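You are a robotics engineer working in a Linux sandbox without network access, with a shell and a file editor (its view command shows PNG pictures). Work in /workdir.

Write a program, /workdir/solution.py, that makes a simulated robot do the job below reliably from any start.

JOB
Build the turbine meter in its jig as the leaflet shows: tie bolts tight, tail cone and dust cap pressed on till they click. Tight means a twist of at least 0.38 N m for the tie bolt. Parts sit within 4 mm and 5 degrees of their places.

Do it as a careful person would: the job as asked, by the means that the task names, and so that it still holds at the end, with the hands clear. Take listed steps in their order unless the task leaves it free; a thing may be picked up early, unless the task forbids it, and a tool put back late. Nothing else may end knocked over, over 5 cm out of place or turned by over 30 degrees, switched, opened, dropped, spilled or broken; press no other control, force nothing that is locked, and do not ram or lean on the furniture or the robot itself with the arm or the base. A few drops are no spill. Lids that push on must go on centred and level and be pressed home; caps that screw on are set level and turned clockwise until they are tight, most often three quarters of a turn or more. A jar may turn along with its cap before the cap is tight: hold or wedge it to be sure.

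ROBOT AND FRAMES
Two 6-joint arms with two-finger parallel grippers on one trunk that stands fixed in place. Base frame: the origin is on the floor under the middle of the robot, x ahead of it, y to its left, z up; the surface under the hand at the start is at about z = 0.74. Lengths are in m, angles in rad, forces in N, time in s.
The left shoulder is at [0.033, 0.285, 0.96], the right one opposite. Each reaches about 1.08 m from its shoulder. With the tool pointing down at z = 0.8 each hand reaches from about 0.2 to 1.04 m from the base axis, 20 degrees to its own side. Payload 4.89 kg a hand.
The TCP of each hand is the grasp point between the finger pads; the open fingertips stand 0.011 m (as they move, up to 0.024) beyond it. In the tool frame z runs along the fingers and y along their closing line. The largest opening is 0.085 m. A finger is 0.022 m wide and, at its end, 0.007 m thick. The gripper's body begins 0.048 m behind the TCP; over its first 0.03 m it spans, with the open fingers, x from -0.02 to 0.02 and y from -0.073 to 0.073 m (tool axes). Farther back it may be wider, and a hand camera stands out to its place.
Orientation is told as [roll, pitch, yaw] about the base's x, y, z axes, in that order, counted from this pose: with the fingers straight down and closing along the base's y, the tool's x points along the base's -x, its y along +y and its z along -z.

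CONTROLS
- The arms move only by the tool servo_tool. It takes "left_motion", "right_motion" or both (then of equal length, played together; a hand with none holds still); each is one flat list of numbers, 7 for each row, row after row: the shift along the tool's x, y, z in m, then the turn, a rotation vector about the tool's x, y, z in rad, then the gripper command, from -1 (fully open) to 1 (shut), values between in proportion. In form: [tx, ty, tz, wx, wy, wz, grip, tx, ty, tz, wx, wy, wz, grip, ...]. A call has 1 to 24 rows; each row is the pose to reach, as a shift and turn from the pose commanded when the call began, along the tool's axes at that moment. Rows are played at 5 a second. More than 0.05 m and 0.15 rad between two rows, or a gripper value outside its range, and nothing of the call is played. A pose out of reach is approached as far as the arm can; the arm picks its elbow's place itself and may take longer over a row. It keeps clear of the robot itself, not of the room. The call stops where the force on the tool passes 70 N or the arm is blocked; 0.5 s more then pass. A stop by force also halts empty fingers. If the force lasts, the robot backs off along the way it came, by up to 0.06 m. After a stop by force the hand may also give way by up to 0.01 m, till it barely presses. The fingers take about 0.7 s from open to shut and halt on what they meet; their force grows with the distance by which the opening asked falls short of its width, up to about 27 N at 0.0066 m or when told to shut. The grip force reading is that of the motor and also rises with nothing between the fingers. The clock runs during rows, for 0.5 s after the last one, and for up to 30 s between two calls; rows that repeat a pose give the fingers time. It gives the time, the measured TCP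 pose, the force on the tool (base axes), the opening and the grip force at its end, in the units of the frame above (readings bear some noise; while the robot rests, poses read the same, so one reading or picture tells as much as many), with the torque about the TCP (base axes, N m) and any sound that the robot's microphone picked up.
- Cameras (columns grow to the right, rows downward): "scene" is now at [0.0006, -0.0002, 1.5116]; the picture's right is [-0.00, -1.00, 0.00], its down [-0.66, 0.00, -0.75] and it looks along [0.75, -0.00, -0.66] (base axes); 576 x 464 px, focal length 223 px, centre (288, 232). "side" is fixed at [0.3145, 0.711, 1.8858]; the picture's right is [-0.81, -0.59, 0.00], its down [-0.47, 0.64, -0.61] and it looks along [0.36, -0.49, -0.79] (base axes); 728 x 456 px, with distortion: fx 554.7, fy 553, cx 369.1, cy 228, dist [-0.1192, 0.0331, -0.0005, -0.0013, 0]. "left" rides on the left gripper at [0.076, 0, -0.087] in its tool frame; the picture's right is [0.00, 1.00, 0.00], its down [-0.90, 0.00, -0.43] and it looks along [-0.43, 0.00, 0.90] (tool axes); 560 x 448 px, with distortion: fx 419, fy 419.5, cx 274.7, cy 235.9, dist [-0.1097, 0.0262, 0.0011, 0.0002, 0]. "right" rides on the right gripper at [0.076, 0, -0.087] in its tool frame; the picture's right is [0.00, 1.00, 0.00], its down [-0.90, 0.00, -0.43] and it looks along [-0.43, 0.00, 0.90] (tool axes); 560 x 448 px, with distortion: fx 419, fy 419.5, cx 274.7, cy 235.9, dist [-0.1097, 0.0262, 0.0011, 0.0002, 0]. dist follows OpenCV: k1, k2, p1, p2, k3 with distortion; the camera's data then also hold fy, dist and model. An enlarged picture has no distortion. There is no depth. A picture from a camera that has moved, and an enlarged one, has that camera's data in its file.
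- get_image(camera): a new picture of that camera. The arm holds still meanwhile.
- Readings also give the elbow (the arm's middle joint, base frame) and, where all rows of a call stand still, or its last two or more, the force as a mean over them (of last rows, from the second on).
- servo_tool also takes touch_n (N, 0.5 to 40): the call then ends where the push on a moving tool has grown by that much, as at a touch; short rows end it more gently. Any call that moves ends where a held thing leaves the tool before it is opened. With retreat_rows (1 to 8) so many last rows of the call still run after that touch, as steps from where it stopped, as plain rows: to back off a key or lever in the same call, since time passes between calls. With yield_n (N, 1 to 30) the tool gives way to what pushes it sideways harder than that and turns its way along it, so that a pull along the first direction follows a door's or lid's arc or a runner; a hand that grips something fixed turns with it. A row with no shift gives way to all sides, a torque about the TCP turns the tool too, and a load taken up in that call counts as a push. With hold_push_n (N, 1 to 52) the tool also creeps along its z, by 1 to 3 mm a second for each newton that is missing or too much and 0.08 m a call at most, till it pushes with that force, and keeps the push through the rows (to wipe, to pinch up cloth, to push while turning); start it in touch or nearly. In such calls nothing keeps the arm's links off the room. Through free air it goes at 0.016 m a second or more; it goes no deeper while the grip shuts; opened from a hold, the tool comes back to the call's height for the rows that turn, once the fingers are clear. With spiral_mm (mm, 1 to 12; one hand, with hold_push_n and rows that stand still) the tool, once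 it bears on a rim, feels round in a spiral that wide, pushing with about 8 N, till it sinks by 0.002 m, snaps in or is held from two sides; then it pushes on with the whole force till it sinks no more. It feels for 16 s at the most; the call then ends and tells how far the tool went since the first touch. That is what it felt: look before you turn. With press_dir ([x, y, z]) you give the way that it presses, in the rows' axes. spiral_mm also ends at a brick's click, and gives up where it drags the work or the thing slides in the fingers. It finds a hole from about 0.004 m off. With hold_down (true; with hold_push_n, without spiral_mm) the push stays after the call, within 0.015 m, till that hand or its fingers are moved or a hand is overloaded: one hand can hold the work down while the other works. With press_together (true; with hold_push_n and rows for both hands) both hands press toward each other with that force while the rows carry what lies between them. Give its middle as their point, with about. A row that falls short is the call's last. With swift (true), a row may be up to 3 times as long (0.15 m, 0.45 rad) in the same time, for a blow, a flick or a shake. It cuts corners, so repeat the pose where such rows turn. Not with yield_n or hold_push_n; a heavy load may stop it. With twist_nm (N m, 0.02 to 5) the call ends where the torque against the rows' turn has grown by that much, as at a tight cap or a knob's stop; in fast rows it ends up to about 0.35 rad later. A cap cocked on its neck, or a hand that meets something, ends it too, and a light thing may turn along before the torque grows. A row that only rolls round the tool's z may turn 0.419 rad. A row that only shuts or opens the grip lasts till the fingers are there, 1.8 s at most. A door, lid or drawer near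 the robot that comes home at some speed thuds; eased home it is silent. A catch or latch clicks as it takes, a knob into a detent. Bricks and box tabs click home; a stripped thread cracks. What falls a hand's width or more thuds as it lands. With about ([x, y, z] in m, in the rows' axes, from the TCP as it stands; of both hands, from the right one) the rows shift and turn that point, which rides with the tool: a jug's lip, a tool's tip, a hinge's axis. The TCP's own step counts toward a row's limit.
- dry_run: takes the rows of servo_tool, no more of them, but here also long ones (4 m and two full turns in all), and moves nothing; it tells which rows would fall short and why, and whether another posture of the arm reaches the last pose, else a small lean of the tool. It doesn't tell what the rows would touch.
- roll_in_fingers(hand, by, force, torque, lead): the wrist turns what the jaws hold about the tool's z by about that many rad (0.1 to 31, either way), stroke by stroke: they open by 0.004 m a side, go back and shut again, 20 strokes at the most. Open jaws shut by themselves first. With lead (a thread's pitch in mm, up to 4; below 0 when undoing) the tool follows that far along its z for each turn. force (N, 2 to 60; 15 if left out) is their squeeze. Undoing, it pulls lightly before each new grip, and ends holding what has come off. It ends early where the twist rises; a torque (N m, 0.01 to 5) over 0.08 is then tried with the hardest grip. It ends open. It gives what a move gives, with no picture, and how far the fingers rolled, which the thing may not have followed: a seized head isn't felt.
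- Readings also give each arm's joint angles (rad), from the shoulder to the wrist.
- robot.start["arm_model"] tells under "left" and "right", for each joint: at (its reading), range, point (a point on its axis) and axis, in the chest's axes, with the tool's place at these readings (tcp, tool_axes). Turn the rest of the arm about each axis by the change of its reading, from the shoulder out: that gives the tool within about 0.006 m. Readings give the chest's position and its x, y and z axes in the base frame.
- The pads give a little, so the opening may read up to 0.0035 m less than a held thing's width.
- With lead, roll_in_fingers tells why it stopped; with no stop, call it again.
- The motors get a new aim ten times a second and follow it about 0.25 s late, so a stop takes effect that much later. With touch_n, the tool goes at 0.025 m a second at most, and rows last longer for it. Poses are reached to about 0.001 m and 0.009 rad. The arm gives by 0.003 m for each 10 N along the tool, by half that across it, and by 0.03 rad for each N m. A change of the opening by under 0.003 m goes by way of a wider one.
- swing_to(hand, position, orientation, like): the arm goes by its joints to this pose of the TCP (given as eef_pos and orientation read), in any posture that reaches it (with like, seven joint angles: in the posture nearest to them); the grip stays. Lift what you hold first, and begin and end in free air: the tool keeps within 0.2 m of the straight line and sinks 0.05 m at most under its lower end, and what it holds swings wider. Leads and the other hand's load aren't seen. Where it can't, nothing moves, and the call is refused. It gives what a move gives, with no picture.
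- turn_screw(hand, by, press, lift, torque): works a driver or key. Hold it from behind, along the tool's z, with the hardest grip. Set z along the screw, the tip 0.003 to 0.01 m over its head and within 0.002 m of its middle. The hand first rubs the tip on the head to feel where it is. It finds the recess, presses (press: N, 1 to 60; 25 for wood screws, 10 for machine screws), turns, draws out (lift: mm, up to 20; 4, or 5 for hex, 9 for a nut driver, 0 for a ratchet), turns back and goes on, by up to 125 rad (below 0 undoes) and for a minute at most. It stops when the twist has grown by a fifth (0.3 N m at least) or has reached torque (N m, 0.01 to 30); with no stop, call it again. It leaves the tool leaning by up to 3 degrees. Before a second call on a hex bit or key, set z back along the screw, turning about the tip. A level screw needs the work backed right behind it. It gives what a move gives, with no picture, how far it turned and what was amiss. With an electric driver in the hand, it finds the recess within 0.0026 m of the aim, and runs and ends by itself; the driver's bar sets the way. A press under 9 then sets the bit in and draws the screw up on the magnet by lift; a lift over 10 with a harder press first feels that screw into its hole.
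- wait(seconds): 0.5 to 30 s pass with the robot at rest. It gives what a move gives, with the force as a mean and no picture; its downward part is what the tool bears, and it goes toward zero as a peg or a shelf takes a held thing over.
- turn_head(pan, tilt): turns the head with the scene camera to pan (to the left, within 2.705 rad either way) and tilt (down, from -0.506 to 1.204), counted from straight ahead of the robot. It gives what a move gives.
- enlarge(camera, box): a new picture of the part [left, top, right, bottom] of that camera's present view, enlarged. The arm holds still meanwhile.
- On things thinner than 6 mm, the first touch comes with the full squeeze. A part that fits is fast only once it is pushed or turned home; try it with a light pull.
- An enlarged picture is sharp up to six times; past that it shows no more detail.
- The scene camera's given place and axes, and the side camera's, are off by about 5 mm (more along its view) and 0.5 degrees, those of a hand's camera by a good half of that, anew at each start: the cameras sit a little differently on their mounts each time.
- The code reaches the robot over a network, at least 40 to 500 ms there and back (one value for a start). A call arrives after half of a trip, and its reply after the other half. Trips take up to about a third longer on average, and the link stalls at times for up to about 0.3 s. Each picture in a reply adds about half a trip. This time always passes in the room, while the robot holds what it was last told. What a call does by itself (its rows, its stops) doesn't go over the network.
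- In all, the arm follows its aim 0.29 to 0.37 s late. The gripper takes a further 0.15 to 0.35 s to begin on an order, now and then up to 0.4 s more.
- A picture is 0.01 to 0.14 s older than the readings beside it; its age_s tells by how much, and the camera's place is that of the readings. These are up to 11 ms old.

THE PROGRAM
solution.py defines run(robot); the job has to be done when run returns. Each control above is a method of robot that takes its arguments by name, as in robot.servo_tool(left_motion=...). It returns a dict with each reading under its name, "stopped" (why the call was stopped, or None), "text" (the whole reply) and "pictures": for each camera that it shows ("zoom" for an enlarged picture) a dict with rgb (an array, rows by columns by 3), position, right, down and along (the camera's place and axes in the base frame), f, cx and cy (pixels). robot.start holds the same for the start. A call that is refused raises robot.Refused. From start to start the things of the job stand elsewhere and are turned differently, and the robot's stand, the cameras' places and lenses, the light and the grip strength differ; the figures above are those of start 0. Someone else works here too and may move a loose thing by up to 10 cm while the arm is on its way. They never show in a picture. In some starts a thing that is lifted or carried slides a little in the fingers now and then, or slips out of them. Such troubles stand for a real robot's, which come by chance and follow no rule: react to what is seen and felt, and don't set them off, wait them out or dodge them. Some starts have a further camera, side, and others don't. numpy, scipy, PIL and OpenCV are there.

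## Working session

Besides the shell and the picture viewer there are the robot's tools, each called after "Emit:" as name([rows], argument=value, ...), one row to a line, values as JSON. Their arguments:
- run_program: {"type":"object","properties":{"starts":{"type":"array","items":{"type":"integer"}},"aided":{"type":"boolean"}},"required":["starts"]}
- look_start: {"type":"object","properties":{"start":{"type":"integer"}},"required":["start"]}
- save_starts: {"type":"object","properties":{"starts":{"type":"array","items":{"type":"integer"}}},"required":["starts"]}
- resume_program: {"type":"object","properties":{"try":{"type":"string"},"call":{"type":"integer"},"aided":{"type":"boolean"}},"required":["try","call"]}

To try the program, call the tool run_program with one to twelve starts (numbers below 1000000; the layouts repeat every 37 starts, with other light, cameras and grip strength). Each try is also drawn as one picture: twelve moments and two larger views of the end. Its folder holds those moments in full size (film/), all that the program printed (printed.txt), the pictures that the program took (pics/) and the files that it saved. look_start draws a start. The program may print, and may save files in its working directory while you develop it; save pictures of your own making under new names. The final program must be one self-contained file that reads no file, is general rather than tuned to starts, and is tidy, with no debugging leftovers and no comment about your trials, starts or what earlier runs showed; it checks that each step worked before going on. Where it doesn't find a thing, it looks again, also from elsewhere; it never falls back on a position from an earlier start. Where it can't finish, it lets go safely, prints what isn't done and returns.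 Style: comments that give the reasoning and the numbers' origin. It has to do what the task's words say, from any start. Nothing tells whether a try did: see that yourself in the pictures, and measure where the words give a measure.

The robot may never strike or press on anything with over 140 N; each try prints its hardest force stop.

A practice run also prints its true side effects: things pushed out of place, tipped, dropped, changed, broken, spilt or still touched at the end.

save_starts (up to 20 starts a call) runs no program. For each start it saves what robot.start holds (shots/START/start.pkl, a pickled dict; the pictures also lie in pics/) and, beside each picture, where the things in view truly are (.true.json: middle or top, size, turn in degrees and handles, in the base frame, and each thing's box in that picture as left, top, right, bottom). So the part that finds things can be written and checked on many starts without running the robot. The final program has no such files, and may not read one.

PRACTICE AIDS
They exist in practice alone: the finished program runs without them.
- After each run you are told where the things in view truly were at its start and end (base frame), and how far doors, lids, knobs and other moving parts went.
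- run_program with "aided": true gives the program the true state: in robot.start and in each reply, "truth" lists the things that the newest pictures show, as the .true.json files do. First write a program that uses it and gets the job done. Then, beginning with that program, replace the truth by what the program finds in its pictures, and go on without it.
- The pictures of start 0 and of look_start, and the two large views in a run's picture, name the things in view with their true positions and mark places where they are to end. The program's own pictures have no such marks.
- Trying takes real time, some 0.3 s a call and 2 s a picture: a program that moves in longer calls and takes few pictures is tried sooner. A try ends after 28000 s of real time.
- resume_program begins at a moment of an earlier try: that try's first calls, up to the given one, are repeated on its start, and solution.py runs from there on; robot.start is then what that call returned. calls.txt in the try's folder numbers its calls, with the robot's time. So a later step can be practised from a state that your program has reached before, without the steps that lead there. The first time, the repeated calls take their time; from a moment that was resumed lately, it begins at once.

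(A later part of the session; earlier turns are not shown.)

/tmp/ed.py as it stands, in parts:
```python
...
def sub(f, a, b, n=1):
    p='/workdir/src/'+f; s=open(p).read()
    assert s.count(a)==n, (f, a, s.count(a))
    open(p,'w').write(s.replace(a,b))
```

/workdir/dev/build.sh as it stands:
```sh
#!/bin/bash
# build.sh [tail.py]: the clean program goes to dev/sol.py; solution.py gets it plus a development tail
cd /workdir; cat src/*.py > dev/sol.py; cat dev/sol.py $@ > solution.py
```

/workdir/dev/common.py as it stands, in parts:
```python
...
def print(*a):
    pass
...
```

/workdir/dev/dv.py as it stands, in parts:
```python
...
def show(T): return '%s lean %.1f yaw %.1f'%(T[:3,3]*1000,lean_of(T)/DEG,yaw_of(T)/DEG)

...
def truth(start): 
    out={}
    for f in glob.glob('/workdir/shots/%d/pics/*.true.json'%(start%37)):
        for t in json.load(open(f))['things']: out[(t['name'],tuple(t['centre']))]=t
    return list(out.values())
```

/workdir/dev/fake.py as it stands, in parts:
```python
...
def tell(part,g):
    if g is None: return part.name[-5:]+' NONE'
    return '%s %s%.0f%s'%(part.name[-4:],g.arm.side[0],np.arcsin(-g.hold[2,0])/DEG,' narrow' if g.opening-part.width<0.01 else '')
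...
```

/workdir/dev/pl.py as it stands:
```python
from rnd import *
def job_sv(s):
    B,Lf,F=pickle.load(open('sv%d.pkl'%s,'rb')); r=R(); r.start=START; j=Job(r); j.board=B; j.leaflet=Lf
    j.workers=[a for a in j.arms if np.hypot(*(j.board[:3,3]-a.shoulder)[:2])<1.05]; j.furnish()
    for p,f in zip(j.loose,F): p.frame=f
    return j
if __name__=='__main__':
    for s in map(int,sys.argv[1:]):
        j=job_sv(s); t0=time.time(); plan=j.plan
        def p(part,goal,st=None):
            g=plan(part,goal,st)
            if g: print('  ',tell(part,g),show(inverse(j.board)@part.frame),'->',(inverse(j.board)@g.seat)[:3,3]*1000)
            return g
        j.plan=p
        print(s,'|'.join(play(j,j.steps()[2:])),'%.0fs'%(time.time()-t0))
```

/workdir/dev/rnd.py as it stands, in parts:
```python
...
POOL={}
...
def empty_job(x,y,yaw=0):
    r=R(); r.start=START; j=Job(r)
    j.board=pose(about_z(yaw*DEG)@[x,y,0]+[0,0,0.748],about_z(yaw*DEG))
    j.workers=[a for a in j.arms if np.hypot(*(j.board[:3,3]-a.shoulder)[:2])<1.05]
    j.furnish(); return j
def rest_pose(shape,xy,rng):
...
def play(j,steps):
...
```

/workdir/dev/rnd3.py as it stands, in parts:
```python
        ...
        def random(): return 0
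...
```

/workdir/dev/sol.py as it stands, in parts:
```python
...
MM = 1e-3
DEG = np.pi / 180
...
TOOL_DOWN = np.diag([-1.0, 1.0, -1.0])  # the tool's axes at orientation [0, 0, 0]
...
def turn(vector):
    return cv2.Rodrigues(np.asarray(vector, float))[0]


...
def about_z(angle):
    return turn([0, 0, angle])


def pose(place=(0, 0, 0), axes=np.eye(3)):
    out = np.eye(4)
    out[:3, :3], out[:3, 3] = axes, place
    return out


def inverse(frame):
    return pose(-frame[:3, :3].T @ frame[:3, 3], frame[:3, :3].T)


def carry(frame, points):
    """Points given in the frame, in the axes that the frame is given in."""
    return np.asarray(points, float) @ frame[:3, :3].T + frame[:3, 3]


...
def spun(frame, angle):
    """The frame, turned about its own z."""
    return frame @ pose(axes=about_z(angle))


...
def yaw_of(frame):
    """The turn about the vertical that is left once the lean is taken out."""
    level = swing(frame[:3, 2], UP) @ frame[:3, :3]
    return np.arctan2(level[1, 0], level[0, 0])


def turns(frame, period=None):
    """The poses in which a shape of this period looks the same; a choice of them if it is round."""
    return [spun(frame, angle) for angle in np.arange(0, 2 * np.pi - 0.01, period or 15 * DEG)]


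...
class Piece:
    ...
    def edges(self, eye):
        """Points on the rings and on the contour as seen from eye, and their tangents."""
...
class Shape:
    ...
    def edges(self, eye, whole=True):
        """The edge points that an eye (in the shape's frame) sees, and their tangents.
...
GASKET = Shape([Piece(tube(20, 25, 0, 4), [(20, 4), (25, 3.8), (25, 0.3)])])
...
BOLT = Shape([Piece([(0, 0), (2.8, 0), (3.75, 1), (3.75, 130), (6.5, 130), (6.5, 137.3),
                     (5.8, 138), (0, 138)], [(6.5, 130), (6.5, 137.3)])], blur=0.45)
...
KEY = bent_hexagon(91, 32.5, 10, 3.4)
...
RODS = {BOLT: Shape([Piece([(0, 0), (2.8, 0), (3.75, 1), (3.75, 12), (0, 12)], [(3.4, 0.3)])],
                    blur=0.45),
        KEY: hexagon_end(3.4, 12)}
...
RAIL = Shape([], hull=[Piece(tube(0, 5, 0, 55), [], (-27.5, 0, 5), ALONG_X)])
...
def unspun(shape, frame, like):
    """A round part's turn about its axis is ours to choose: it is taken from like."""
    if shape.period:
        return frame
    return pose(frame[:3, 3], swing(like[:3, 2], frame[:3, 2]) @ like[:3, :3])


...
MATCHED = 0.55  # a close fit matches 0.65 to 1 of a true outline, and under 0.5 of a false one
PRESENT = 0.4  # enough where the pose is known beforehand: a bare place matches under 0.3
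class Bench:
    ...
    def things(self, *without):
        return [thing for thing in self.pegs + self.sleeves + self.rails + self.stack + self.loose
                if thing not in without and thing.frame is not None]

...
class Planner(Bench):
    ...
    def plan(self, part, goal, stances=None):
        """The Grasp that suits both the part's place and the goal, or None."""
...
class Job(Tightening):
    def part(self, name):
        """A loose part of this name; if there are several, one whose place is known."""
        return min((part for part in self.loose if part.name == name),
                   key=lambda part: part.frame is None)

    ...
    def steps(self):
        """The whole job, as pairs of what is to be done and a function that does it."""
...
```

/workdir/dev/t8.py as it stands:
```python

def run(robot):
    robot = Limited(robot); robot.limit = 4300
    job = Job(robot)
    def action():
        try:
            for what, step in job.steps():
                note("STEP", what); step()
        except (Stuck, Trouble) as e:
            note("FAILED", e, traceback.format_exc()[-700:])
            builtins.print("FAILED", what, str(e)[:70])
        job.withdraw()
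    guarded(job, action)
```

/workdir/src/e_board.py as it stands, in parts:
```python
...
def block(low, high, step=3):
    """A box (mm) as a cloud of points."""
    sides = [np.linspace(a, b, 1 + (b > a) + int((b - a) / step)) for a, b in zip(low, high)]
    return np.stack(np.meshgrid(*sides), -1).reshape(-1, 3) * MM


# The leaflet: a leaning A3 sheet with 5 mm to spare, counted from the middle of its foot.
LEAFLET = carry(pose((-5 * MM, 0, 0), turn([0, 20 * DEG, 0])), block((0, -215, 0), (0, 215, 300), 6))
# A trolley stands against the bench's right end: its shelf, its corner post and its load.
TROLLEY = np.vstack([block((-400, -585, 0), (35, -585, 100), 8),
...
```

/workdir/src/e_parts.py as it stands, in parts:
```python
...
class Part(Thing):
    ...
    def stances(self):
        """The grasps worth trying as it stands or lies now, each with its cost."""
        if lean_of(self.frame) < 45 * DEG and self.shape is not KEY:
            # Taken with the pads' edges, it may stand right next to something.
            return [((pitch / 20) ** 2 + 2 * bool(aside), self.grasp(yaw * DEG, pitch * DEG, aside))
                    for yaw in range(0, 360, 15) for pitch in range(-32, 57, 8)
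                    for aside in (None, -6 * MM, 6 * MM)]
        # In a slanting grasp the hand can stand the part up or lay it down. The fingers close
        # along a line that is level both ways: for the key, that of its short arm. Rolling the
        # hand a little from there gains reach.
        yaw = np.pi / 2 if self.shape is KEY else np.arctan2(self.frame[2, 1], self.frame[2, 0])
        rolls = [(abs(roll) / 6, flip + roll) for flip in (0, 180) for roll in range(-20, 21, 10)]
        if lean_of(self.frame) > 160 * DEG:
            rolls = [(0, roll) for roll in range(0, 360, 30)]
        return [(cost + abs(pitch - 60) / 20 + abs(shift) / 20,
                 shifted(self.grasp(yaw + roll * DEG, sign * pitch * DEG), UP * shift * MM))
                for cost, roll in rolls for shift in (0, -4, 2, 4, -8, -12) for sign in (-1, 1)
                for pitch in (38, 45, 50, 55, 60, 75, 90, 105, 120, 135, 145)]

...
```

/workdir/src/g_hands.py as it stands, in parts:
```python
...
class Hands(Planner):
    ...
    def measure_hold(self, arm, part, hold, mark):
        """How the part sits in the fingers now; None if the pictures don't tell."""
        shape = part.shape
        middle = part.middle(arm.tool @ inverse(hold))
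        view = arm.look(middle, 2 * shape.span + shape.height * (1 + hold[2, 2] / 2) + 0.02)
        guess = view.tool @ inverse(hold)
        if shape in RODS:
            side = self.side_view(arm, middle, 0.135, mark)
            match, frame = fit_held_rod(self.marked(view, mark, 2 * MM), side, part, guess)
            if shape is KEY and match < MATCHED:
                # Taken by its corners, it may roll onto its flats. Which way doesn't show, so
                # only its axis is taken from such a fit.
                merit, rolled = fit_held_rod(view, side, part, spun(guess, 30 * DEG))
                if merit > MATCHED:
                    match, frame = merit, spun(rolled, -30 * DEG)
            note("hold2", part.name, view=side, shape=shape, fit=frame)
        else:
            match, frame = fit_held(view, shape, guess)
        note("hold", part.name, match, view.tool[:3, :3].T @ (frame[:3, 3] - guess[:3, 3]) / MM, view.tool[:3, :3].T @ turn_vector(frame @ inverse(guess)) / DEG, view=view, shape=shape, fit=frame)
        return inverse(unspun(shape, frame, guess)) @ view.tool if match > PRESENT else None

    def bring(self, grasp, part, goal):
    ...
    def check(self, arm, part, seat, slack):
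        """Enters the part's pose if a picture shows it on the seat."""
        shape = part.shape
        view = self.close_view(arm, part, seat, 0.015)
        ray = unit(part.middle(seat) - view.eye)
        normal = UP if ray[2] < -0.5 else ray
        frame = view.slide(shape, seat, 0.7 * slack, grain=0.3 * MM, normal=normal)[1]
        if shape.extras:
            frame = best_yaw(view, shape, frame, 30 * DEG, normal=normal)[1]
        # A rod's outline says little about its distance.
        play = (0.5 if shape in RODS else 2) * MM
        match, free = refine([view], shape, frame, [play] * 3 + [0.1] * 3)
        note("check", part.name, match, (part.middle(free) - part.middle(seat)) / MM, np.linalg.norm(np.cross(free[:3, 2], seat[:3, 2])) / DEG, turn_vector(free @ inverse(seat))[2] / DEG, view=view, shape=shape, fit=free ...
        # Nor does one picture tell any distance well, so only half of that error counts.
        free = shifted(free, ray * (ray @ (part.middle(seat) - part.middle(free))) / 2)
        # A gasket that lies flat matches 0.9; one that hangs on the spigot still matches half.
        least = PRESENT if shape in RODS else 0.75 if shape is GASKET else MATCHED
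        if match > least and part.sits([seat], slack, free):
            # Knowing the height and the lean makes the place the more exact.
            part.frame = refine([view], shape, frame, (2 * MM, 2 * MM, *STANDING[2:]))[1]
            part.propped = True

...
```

View /workdir/pics/m.png

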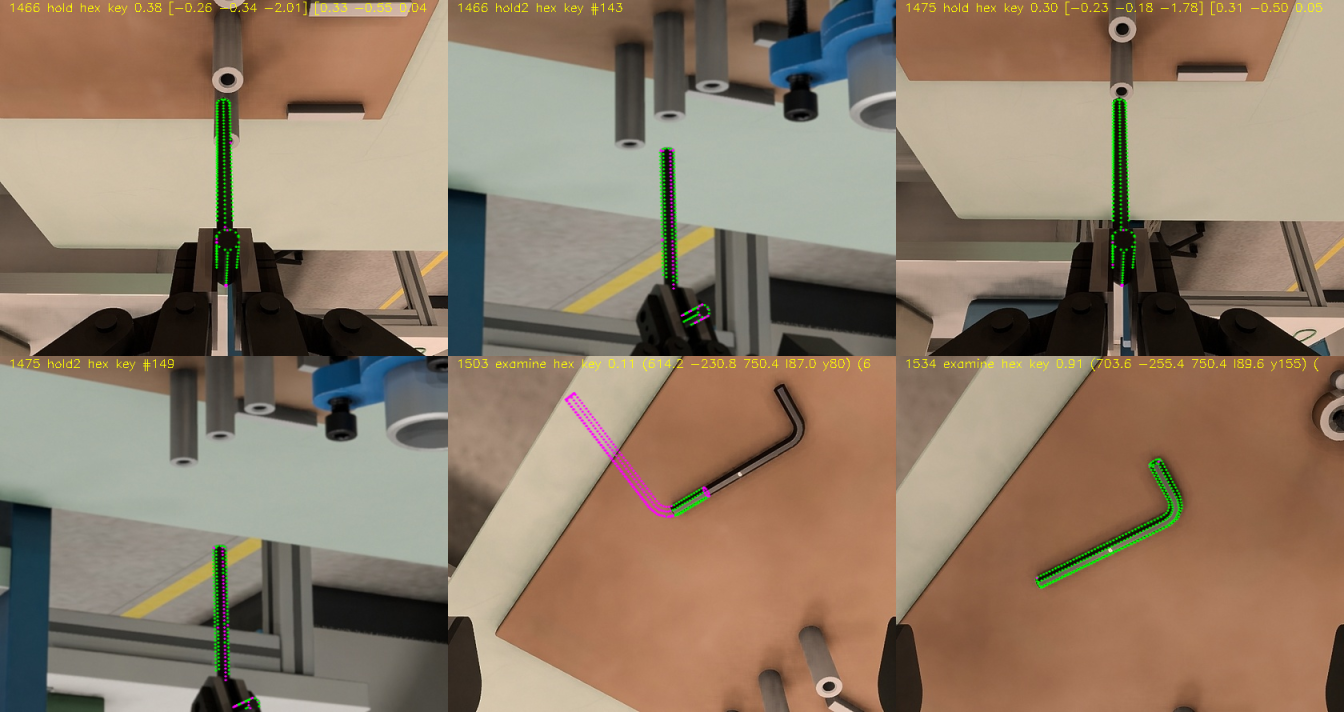

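```bash
cd /tmp; python3 - <<'E'
from ed import sub
sub('g_hands.py','''        return inverse(unspun(shape, frame, guess)) @ view.tool if match > PRESENT else None
''','''        # Against the light, the black key shows only its contour: under half of its edges.
        least = 0.3 if shape is KEY else PRESENT
        return inverse(unspun(shape, frame, guess)) @ view.tool if match > least else None
''')
sub('g_hands.py','''        # A gasket that lies flat matches 0.9; one that hangs on the spigot still matches half.
        least = PRESENT if shape in RODS else 0.75 if shape is GASKET else MATCHED
''','''        # A gasket that hangs on the spigot still matches 0.6, and so does a key that has spun.
        least = {BOLT: PRESENT, KEY: 0.65, GASKET: 0.75}.get(shape, MATCHED)
''')
E
cd /workdir; dev/build.sh dev/log.py dev/common.py dev/t8.py; cd dev; export OMP_NUM_THREADS=1 OPENBLAS_NUM_THREADS=1
cat > rnd8.py <<'E'
"""Random layouts with a random leaflet, parts anywhere in reach."""
from rnd import *
def layout2(j,rng):
    yaw=rng.uniform(-10,10)*DEG; j.leaflet=j.board@pose((0.19+abs(np.sin(yaw))*0.21+rng.uniform(0,0.035),rng.uniform(-0.11,0.11),-0.008),about_z(yaw))
    fixed=np.vstack([t.cloud for t in j.things() if t.shape is not RAIL]); rails=np.vstack([t.cloud for t in j.rails]); placed=[]
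    for p in j.loose:
        while p.frame is None:
            xy=POOL[p.shape][rng.integers(len(POOL[p.shape]))]+rng.uniform(-0.06,0.06,2); c=carry(j.board,(*xy,0)); r=p.shape.span
            if min(np.hypot(c[0]-0.033,c[1]-y) for y in (-.285,.285))>1.025 or xy[0]<-0.165 or c[0]>1.045 or abs(xy[1])>0.47: continue
            l=carry(inverse(j.leaflet),c)
            if np.hypot(min(l[0],0),max(abs(l[1])-0.21,0))<r+0.005: continue
            if np.hypot(*(fixed-c)[:,:2].T).min()<r+0.015 or np.hypot(*(rails-c)[:,:2].T).min()<p.shape.radius: continue
            if any(np.hypot(*(c-d)[:2])<r+q+0.02 for d,q in placed): continue
            p.frame=j.board@rest_pose(p.shape,xy,rng); placed.append((c,r))
def make(seed):
    rng=np.random.default_rng(seed); x=rng.choice([0.785,0.835,0.885],p=[0.35,0.35,0.3]); y=rng.choice([-0.145,-0.095,-0.045,0.005]); yaw=-45*(rng.random()<0.12 and x<0.85)
    j=empty_job(x,y,yaw); layout2(j,rng); return j,(float(x),float(y),int(yaw))
if __name__=='__main__':
    for seed in range(int(sys.argv[1]),int(sys.argv[2])):
        j,w=make(seed); t0=time.time(); S=j.steps()
        print(seed,w,len(j.workers),'|'.join(dict.fromkeys(play(j,S[2:]))),'%.0fs'%(time.time()-t0),flush=True)
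E
(timeout 400 python3 rnd8.py 0 40 > /tmp/a.txt 2>&1 & timeout 400 python3 rnd8.py 40 80 > /tmp/b.txt 2>&1; wait); cat /tmp/a.txt /tmp/b.txt | cut -c1-230
```

```text
0 (0.835, -0.045, -45) 1  key r60| key r30|246 5s
1 (0.835, 0.005, 0) 2  key r60| key r30|126|186 7s
2 (0.785, -0.145, 0) 2  key r60| key r30|186|246 6s
3 (0.785, -0.145, 0) 2  key r60| key r30|186|246 5s
4 (0.885, 0.005, 0) 2  key r55 narrow| key r30|66|126| key r60 11s
5 (0.885, -0.145, 0) 2  key r60 narrow| key r30|126|186| key r60 7s
6 (0.835, -0.045, 0) 2 bearing NONE [178.37 -86.83  -8.  ] lean 0.0 yaw 85.9|EXAMINE|STUCK the bearing doesn't get to its place 6s
7 (0.835, -0.045, 0) 2 bearing NONE [-131.5  -171.95    0.  ] lean 90.0 yaw -0.0| key r60| key r30|126|186 8s
8 (0.785, -0.145, 0) 2  key r60| key r30|186|246 6s
9 (0.885, 0.005, 0) 2  key r55 narrow| key r30|66|126| key r60 10s
10 (0.885, -0.095, 0) 2  key r60 narrow| key r30|126| key r60 10s
11 (0.785, 0.005, 0) 2  key r60| key r30|126|186 7s
12 (0.785, 0.005, 0) 2  key r60| key r30|126|186 6s
13 (0.885, 0.005, 0) 2  key r55 narrow| key r30|66|126| key r60 11s
14 (0.885, -0.045, 0) 2  key r55 narrow| key r30|66|126| key r60 9s
15 (0.835, -0.045, 0) 2  key r60| key r30|126|186 6s
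16 (0.835, 0.005, -45) 1  key r60| key r30|246| key r55 5s
17 (0.885, -0.145, 0) 2  key r60 narrow| key r30|126|186| key r60 8s
18 (0.835, -0.145, 0) 2  key r60| key r30|126|186 6s
19 (0.835, -0.095, 0) 2  key r60| key r30|126|186 6s
20 (0.785, -0.095, 0) 2  key r60| key r30|186|246 5s
21 (0.885, -0.095, 0) 2  key r60 narrow| key r30|126| key r60 10s
22 (0.835, -0.045, -45) 1  key r60| key r30|246 5s
23 (0.835, -0.095, 0) 2  key r60| key r30|126|186 7s
24 (0.785, 0.005, 0) 2  key r60| key r30|126|186 6s
25 (0.785, 0.005, 0) 2 bearing NONE [ 176.2  -201.45   -3.81] lean 31.6 yaw -132.6|EXAMINE|STUCK the bearing doesn't get to its place 6s
26 (0.835, -0.045, -45) 1 bearing NONE [-131.5   207.98    0.  ] lean 90.0 yaw -0.0| key r60| key r30|246 6s
27 (0.835, -0.145, 0) 2  key r60| key r30|126|186 6s
28 (0.885, -0.145, 0) 2  key r60 narrow| key r30|126|186| key r60 7s
29 (0.785, -0.045, 0) 2  key r60| key r30|126|186 5s
30 (0.785, 0.005, -45) 1  key r60| key r30|246| key r45 5s
31 (0.885, -0.095, 0) 2  key r60 narrow| key r30|126| key r60 9s
32 (0.785, 0.005, 0) 2  key r60| key r30|126|186 6s
33 (0.835, -0.095, 0) 2  key r60| key r30|126|186 7s
34 (0.785, -0.145, 0) 2  key r60| key r30|186|246 5s
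35 (0.785, 0.005, 0) 2  key r60| key r30|126|186 6s
36 (0.785, -0.095, 0) 2  key r60| key r30|186|246 6s
37 (0.885, -0.045, 0) 2  key r55 narrow| key r30|66|126| key r60 9s
38 (0.835, -0.095, 0) 2  key r60| key r30|126|186 7s
39 (0.835, -0.145, 0) 2 bearing NONE [-131.5  -103.91    0.  ] lean 90.0 yaw -0.0| key r60| key r30|126|186 8s
40 (0.885, -0.145, 0) 2  key r60 narrow| key r30|126|186| key r60 8s
41 (0.885, 0.005, 0) 2  collar NONE [  89.34 -464.97   -8.  ] lean 0.0 yaw -53.8| key r55 narrow| key r30|66|126|ust cap NONE [105.64   6.66   0.  ] lean 0.0 yaw -8.9|EXAMINE|STUCK the dust cap doesn't get to its place 77s
42 (0.885, -0.045, 0) 2  key r55 narrow| key r30|66|126| key r60 9s
43 (0.835, -0.095, -45) 1  key r60| key r30|246 4s
44 (0.785, 0.005, 0) 2  key r60| key r30|126|186 6s
45 (0.835, -0.045, 0) 2 bearing NONE [-131.5   202.86    0.  ] lean 90.0 yaw -0.0| key r60| key r30|126|186 7s
46 (0.885, -0.145, 0) 2  key r60 narrow| key r30|126|186| key r60 7s
47 (0.885, -0.045, 0) 2  key r55 narrow| key r30|66|126| key r60 10s
48 (0.835, -0.095, 0) 2  key r60| key r30|126|186 7s
49 (0.835, 0.005, 0) 2  key r60| key r30|126|186 6s
50 (0.885, -0.045, 0) 2  key r55 narrow| key r30|66|126| key r60 10s
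51 (0.885, 0.005, 0) 2  collar NONE [ 126.73 -174.84    0.  ] lean 0.0 yaw -52.6| key r55 narrow| key r30|66|126| key r60 12s
52 (0.835, -0.095, 0) 2  key r60| key r30|126|186 7s
53 (0.785, -0.045, 0) 2  key r60| key r30|126|186 5s
54 (0.785, -0.095, -45) 1  key r60| key r30|246| key r50 5s
55 (0.885, -0.045, 0) 2  key r55 narrow| key r30|66|126| key r60 8s
56 (0.885, -0.095, 0) 2  key r60 narrow| key r30|126| key r60 10s
57 (0.835, 0.005, 0) 2  key r60| key r30|126|186 7s
58 (0.785, -0.045, 0) 2  key r60| key r30|126|186 5s
59 (0.835, -0.045, -45) 1  key r60| key r30|246 5s
60 (0.785, -0.095, -45) 1  key r60| key r30|246| key r50 5s
61 (0.835, 0.005, 0) 2  key r60| key r30|126|186 6s
62 (0.835, -0.045, 0) 2  key r60| key r30|126|186 6s
63 (0.835, 0.005, 0) 2  key r60| key r30|126|186 7s
64 (0.885, 0.005, 0) 2  key r55 narrow| key r30|66|126| key r60 11s
65 (0.785, -0.045, 0) 2  key r60| key r30|126|186 5s
66 (0.885, -0.095, 0) 2  key r60 narrow| key r30|126| key r60 10s
67 (0.835, -0.045, 0) 2 bearing NONE [-131.5   302.43    0.  ] lean 90.0 yaw -0.0| key r60| key r30|126|186 7s
68 (0.835, -0.045, 0) 2  key r60| key r30|126|186 6s
69 (0.835, -0.045, 0) 2  key r60| key r30|126|186 6s
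70 (0.835, -0.095, 0) 2 bearing NONE [ 179.5  -101.09    0.  ] lean 90.0 yaw -0.0|bearing NONE [ -81.01 -115.6     7.86] lean 90.0 yaw -3.1| key r60| key r30|126|186 11s
71 (0.785, -0.095, 0) 2  key r60| key r30|186|246 6s
72 (0.885, -0.045, 0) 2  key r55 narrow| key r30|66|126| key r60 9s
73 (0.835, 0.005, 0) 2  key r60| key r30|126|186 6s
74 (0.885, -0.095, 0) 2  key r60 narrow| key r30|126| key r60 8s
75 (0.785, -0.145, 0) 2 il cone NONE [183.31  84.22   0.  ] lean 90.0 yaw -31.3| key r60| key r30|186|246 8s
76 (0.885, -0.095, 0) 2  key r60 narrow| key r30|126| key r60 9s
77 (0.885, -0.045, 0) 2  key r55 narrow| key r30|66|126| key r60 9s
78 (0.835, -0.145, 0) 2  key r60| key r30|126|186 6s
79 (0.885, 0.005, 0) 2  key r55 narrow| key r30|66|126| key r60 10s
```

```bash
cd /tmp; python3 - <<'E'
from ed import sub
sub('e_board.py','''# The leaflet: a leaning A3 sheet with 5 mm to spare, counted from the middle of its foot.
LEAFLET = carry(pose((-5 * MM, 0, 0), turn([0, 20 * DEG, 0])), block((0, -215, 0), (0, 215, 300), 6))
''','''# The leaflet: a leaning A3 sheet with 5 mm to spare at its sides, from the middle of its foot.
LEAFLET = block((0, -215, 0), (0, 215, 300), 6) @ turn([0, 20 * DEG, 0]).T
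''')
E
cd /workdir; dev/build.sh dev/log.py dev/common.py dev/t8.py; cd dev; export OMP_NUM_THREADS=1 OPENBLAS_NUM_THREADS=1
( (python3 rnd8.py 6 7; python3 rnd8.py 25 26; python3 pl.py 8 10 14 15 17 21 24 25) 2>&1 | grep -v "^  " > /tmp/a.txt & python3 pl.py 26 27 28 31 32 33 34 35 2>&1 | grep -v "^  " > /tmp/b.txt; wait); cat /tmp/a.txt /tmp/b.txt | cut -c1-200; cd ../src; grep -n '.\{101,\}' *.py | grep -v "^\S*\s*note(" 
```

```text
6 (0.835, -0.045, 0) 2 bearing NONE [178.37 -86.83  -8.  ] lean 0.0 yaw 85.9|EXAMINE|STUCK the bearing doesn't get to its place 6s
25 (0.785, 0.005, 0) 2  key r60| key r30|126|186 5s
8  key r60| key r30|126|126|186| key r60 8s
10  key r60| key r30|186|186|246| key r60 5s
14  key r60| key r30|126|126|186| key r60 8s
15  key r60 narrow| key r30|126|126|126| key r60 9s
17 bearing NONE [ 139.25 -281.57    0.  ] lean 0.0 yaw 0.0|EXAMINE|bearing NONE [ 139.25 -281.57    0.  ] lean 0.0 yaw 0.0|EXAMINE|bearing NONE [ 139.25 -281.57    0.  ] lean 0.0 yaw 0.0|EXAMINE|beari
21  key r60| key r30|126|126|186| key r60 7s
24  key r60| key r30|126|126|186| key r60 6s
25  key r60| key r30|126|186|186| key r60 5s
26  key r60| key r30|126|126|186| key r60 6s
27  key r60| key r30|126|186|186| key r60 5s
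28  key r60| key r30|186|186|246| key r60 6s
31  key r60| key r30|126|186|186| key r60 6s
32  key r60 narrow| key r30|126|126|126| key r60 10s
33  key r60| key r30|126|186|186| key r60 6s
34  key r60| key r30|126|186|186| key r60 7s
35  key r60| key r30|126|186|186| key r60 5s
b_shapes.py:39:                            for spot in np.linspace(start, end, 1 + int(np.hypot(*end - start) / 3), False)
b_shapes.py:195:               [Piece([(0, 0), (5, 0), (5, 11), (5.9, 11), (5.9, 20), (4.9, 21), (0, 21)], [(5.9, 11)],
c_vision.py:97:        colours = np.log(cv2.remap(self.rgb, pixels.astype(np.float32), None, cv2.INTER_LINEAR) + 8.0)
c_vision.py:257:            for yaw in np.linspace(0, 2 * np.pi, 1 + int(2 * np.pi * abs(np.sin(lean)) / step), False)]
d_hand.py:123:        """What it costs to work at this pose and to come and go by lift; infinite if out of reach."""
d_hand.py:176:        arrived = np.linalg.norm(miss[:3, 3]) < 3.5 * MM and np.linalg.norm(turn_vector(miss)) < 0.02
e_board.py:130:        spread = np.linalg.inv(rows.T @ rows / 4 + np.eye(6)) + np.diag([(0.12 * MM) ** 2] * 3 + [4e-4 ** 2] * 3)
e_parts.py:63:        return pose(UP * (self.tips + over * (self.zone.sum() - 2 * self.tips)) - axes @ contact, axes)
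e_parts.py:368:    frame = best_of(side.slide(shape, pivoted(view, guess, angle * DEG), 4 * MM, True, 0.3 * MM, axes[:, 1])
f_bench.py:142:                  for yaw, pitch, far in ((0, -20, 0.24), (80, 0, 0.23), (0, 20, 0.27), (-80, 0, 0.23))
f_bench.py:198:            """Whether what shows there may be the leaflet, the board's corner, or a thing's shade."""
f_bench.py:276:        """How squarely the idle hand sees the plane of this hand's pads: 0 is edge on, 1 face on."""
f_bench.py:282:        That far off, the camera's aim errs by some mm. The mark, whose place is known, sets it right.
g_hands.py:102:            over, load = shifted(seat, rising(seat) * height) @ hold, carry(inverse(hold), part.shape.cloud)
g_hands.py:103:            self.travel(arm, over, below=max(0.025, -(load @ np.c_[arm.aim[2, :3], over[2, :3]]).min()))
g_hands.py:109:            elif np.linalg.norm((true - hold)[:3, 3]) < 5 * MM and angle_between(true, hold) < 3 * DEG:
g_hands.py:144:            stopped = arm.move(shifted(seat, -rising(seat) * depth) @ hold, step=step, touch_n=force)
h_key.py:110:            arm.play([shifted(self.at(self.angle, depth + rise * MM), aside) for rise in rises + [3] * 3])
h_key.py:140:        arm, spot, shank = drive.arm, drive.head[:3, 3] + UP * ABOVE / 2, BOLT.height - BOLT_HEAD.height
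h_key.py:145:        head = own.slide(BOLT_HEAD, head, 3 * MM, True, 0.2 * MM, unit(own.camera[:3, 2] * [1, 1, 0]))[1]
h_key.py:164:        return min(np.linalg.norm(np.cross(*(unit((eye - drive.head)[:3, 3]) for eye in eyes))), 0.6)
h_key.py:176:        stations = sorted(first - np.radians([0, 20, 40, 60]), key=lambda a: -self.parallax(drive, a))
h_key.py:227:        goal = next((each for each in goals if key.sits(each.seats, each.slack) or self.plan(key, each)),
i_job.py:64:                *[("set a tie bolt", functools.partial(self.set_bolt, each)) for each in LUG_ANGLES],
```

```bash
cd /workdir; grep "bearing" runs/020_start17/notes.txt | cut -c1-170; cd dev;  export OMP_NUM_THREADS=1 OPENBLAS_NUM_THREADS=1; cat > b17.py <<'E'
from pl import *
j=job_sv(17); print([carry(inverse(j.board),t['centre'])*1000 for t in truth(17) if 'bearing' in t['name']], show(inverse(j.board)@j.leaflet))
print([(p.name,(inverse(j.board)@p.frame)[:2,3]*1000) for p in j.loose[:11]])
play(j,j.steps()[2:9]); p=j.part('bearing'); print(show(inverse(j.board)@p.frame))
goal=j.goal(p,turns(j.board@pose((0,0,0.1))),j.stack)
for y in (-278,-280,-281,-282,-283,-284,-286):
    out=[]
    for x in (135,137,139,141,143):
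        p.frame=j.board@pose((x*MM,y*MM,0)); g=j.plan(p,goal); out.append(tell(p,g)+(' y%.0f'%(yaw_of(p.frame@g.hold@pose(axes=TOOL_DOWN))/DEG) if g else ''))
    print(y,out)
E
python3 b17.py
```

```text
   72 survey bearing 0.50 (762.9 -183.1 748.0 l0.0 y-0)
   72 survey bearing 0.43 (974.2 -427.5 748.0 l0.0 y-0)
  315 STEP fit the bearing
  315 plan bearing right 30.00 [0.12 0.12] (762.9 -183.1 773.8 l0.0 y15) (836.0 -145.4 851.8 l0.0 y15)
  329 locate bearing 0.99 (762.9 -182.1 748.0 l0.0 y-0) 0.00 #34
  342 hold bearing 0.95 [-0.75 0.05 -0.02] [-0.23 -0.99 -0.09] #35
  361 check bearing 0.94 [-1.01 -0.59 0.19] 0.27 -0.00 #36
  402 STEP fit the bearing
  402 plan bearing right 22.00 [0.03 1.67] (971.4 -438.2 774.9 l40.0 y75) (825.3 -148.3 874.9 l40.0 y15)
  413 locate bearing 0.98 (973.7 -427.7 748.0 l0.0 y-0) 0.00 #41
  423 TROUBLE the bearing slipped out of the fingers
  443 examine bearing 0.90 (974.5 -425.0 749.0 l0.6 y-103) (973.7 -427.7 748.0 l0.0 y-0) #42
  443 examine2 bearing #43
  443 plan bearing right 22.00 [0.01 -1.41] (974.4 -427.7 775.4 l7.8 y-88) (838.5 -144.8 874.4 l8.0 y15)
  466 locate bearing 0.94 (974.3 -424.3 748.9 l1.0 y-102) 0.00 #44
  480 hold bearing 0.96 [-0.85 0.02 1.52] [-0.01 -1.73 0.01] #45
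  494 check bearing 0.94 [-0.72 0.78 0.02] 0.42 -0.00 #46
[array([-71.89, -37.05,   3.92]), array([ 139.29, -281.9 ,    3.92])] [217.5 107.5  -8. ] lean 0.0 yaw -3.0
[('outlet flange', array([ 81.15, 376.76])), ('inlet spool', array([-67.34, 368.69])), ('dust cap', array([   0.38, -300.95])), ('rotor', array([-137.2 , -154.57])), ('clear housing', array([ -36.81, -180.32])), ('shaft carrier', array([ 70.89, 191.64])), ('pick-up collar', array([ -26.07, -430.84])), ('flow straightener', array([110.73,  -0.28])), ('bearing', array([-72.08, -37.5 ])), ('bearing', array([ 139.25, -281.57])), ('tail cone', array([-115.45,   61.1 ]))]
[ 139.25 -281.57    0.  ] lean 0.0 yaw 0.0
-278 ['aring NONE', 'aring NONE', 'aring NONE', 'aring NONE', 'ring r16 y-75']
-280 ['aring NONE', 'aring NONE', 'aring NONE', 'aring NONE', 'ring r8 y-60']
-281 ['aring NONE', 'aring NONE', 'aring NONE', 'ring r40 narrow y75', 'ring r16 y-75']
-282 ['aring NONE', 'aring NONE', 'aring NONE', 'ring r8 narrow y-75', 'ring r8 y-75']
-283 ['aring NONE', 'aring NONE', 'ring r8 narrow y-75', 'ring r8 narrow y-75', 'ring r8 y-60']
-284 ['aring NONE', 'aring NONE', 'ring r8 narrow y-75', 'ring r8 narrow y-75', 'ring r16 y-75']
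-286 ['aring NONE', 'aring NONE', 'ring r8 narrow y-75', 'ring r16 narrow y-75', 'ring r16 narrow y-75']
```

```bash
cd /tmp; python3 - <<'E'
from ed import sub
sub('e_parts.py','for yaw in range(0, 360, 15) for pitch in range(-32, 57, 8)','for yaw in range(0, 360, 5) for pitch in range(-32, 57, 8)')
E
cd /workdir; dev/build.sh dev/log.py dev/common.py dev/t8.py; cd dev; export OMP_NUM_THREADS=1 OPENBLAS_NUM_THREADS=1; (time python3 b17.py > /tmp/a.txt 2>&1) 2>&1 | grep real & (python3 rnd8.py 6 8; python3 rnd8.py 51 52); wait; tail -7 /tmp/a.txt; sed -n '/402 STEP/,/494 check/p' ../runs/020_start17/notes.txt | cut -c1-200
```

```text
6 (0.835, -0.045, 0) 2 bearing NONE [178.37 -86.83  -8.  ] lean 0.0 yaw 85.9|EXAMINE|STUCK the bearing doesn't get to its place 17s
7 (0.835, -0.045, 0) 2 bearing NONE [-131.5  -171.95    0.  ] lean 90.0 yaw -0.0| key r60| key r30|126|186 17s
51 (0.885, 0.005, 0) 2  collar NONE [ 126.73 -174.84    0.  ] lean 0.0 yaw -52.6| key r55 narrow| key r30|66|126| key r60 30s
real	2m17.407s
-278 ['aring NONE', 'aring NONE', 'aring NONE', 'ring r8 y-65', 'ring r16 y-65']
-280 ['aring NONE', 'aring NONE', 'aring NONE', 'ring r8 y-65', 'ring r16 y-65']
-281 ['aring NONE', 'aring NONE', 'ring r8 narrow y-85', 'ring r16 narrow y-85', 'ring r16 y-65']
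-282 ['aring NONE', 'aring NONE', 'ring r8 narrow y-80', 'ring r16 narrow y-85', 'ring r16 y-65']
-283 ['aring NONE', 'aring NONE', 'ring r16 narrow y-85', 'ring r16 narrow y-85', 'ring r16 y-65']
-284 ['aring NONE', 'aring NONE', 'ring r16 narrow y-80', 'ring r16 narrow y-85', 'ring r16 y-65']
-286 ['aring NONE', 'aring NONE', 'ring r8 narrow y-70', 'ring r16 narrow y-75', 'ring r16 narrow y-80']
  402 STEP fit the bearing
  402 plan bearing right 22.00 [0.03 1.67] (971.4 -438.2 774.9 l40.0 y75) (825.3 -148.3 874.9 l40.0 y15)
  413 locate bearing 0.98 (973.7 -427.7 748.0 l0.0 y-0) 0.00 #41
  420 down [-0.66 0.10 -0.09] None
  422 grip 13.40 [-1.60 -0.50 3.80] 24.60
  423 TROUBLE the bearing slipped out of the fingers
  443 examine bearing 0.90 (974.5 -425.0 749.0 l0.6 y-103) (973.7 -427.7 748.0 l0.0 y-0) #42
  443 examine2 bearing #43
  443 plan bearing right 22.00 [0.01 -1.41] (974.4 -427.7 775.4 l7.8 y-88) (838.5 -144.8 874.4 l8.0 y15)
  466 locate bearing 0.94 (974.3 -424.3 748.9 l1.0 y-102) 0.00 #44
  471 down [-0.81 0.03 -0.37] None
  473 grip 15.80 [1.10 0.60 -0.60] 25.50
  480 hold bearing 0.96 [-0.85 0.02 1.52] [-0.01 -1.73 0.01] #45
  485 aim [-0.22 -0.18 -0.67] None
  489 push 6 [0.33 0.53 -0.58] [-0.60 0.50 2.60] 
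  494 check bearing 0.94 [-0.72 0.78 0.02] 0.42 -0.00 #46
```

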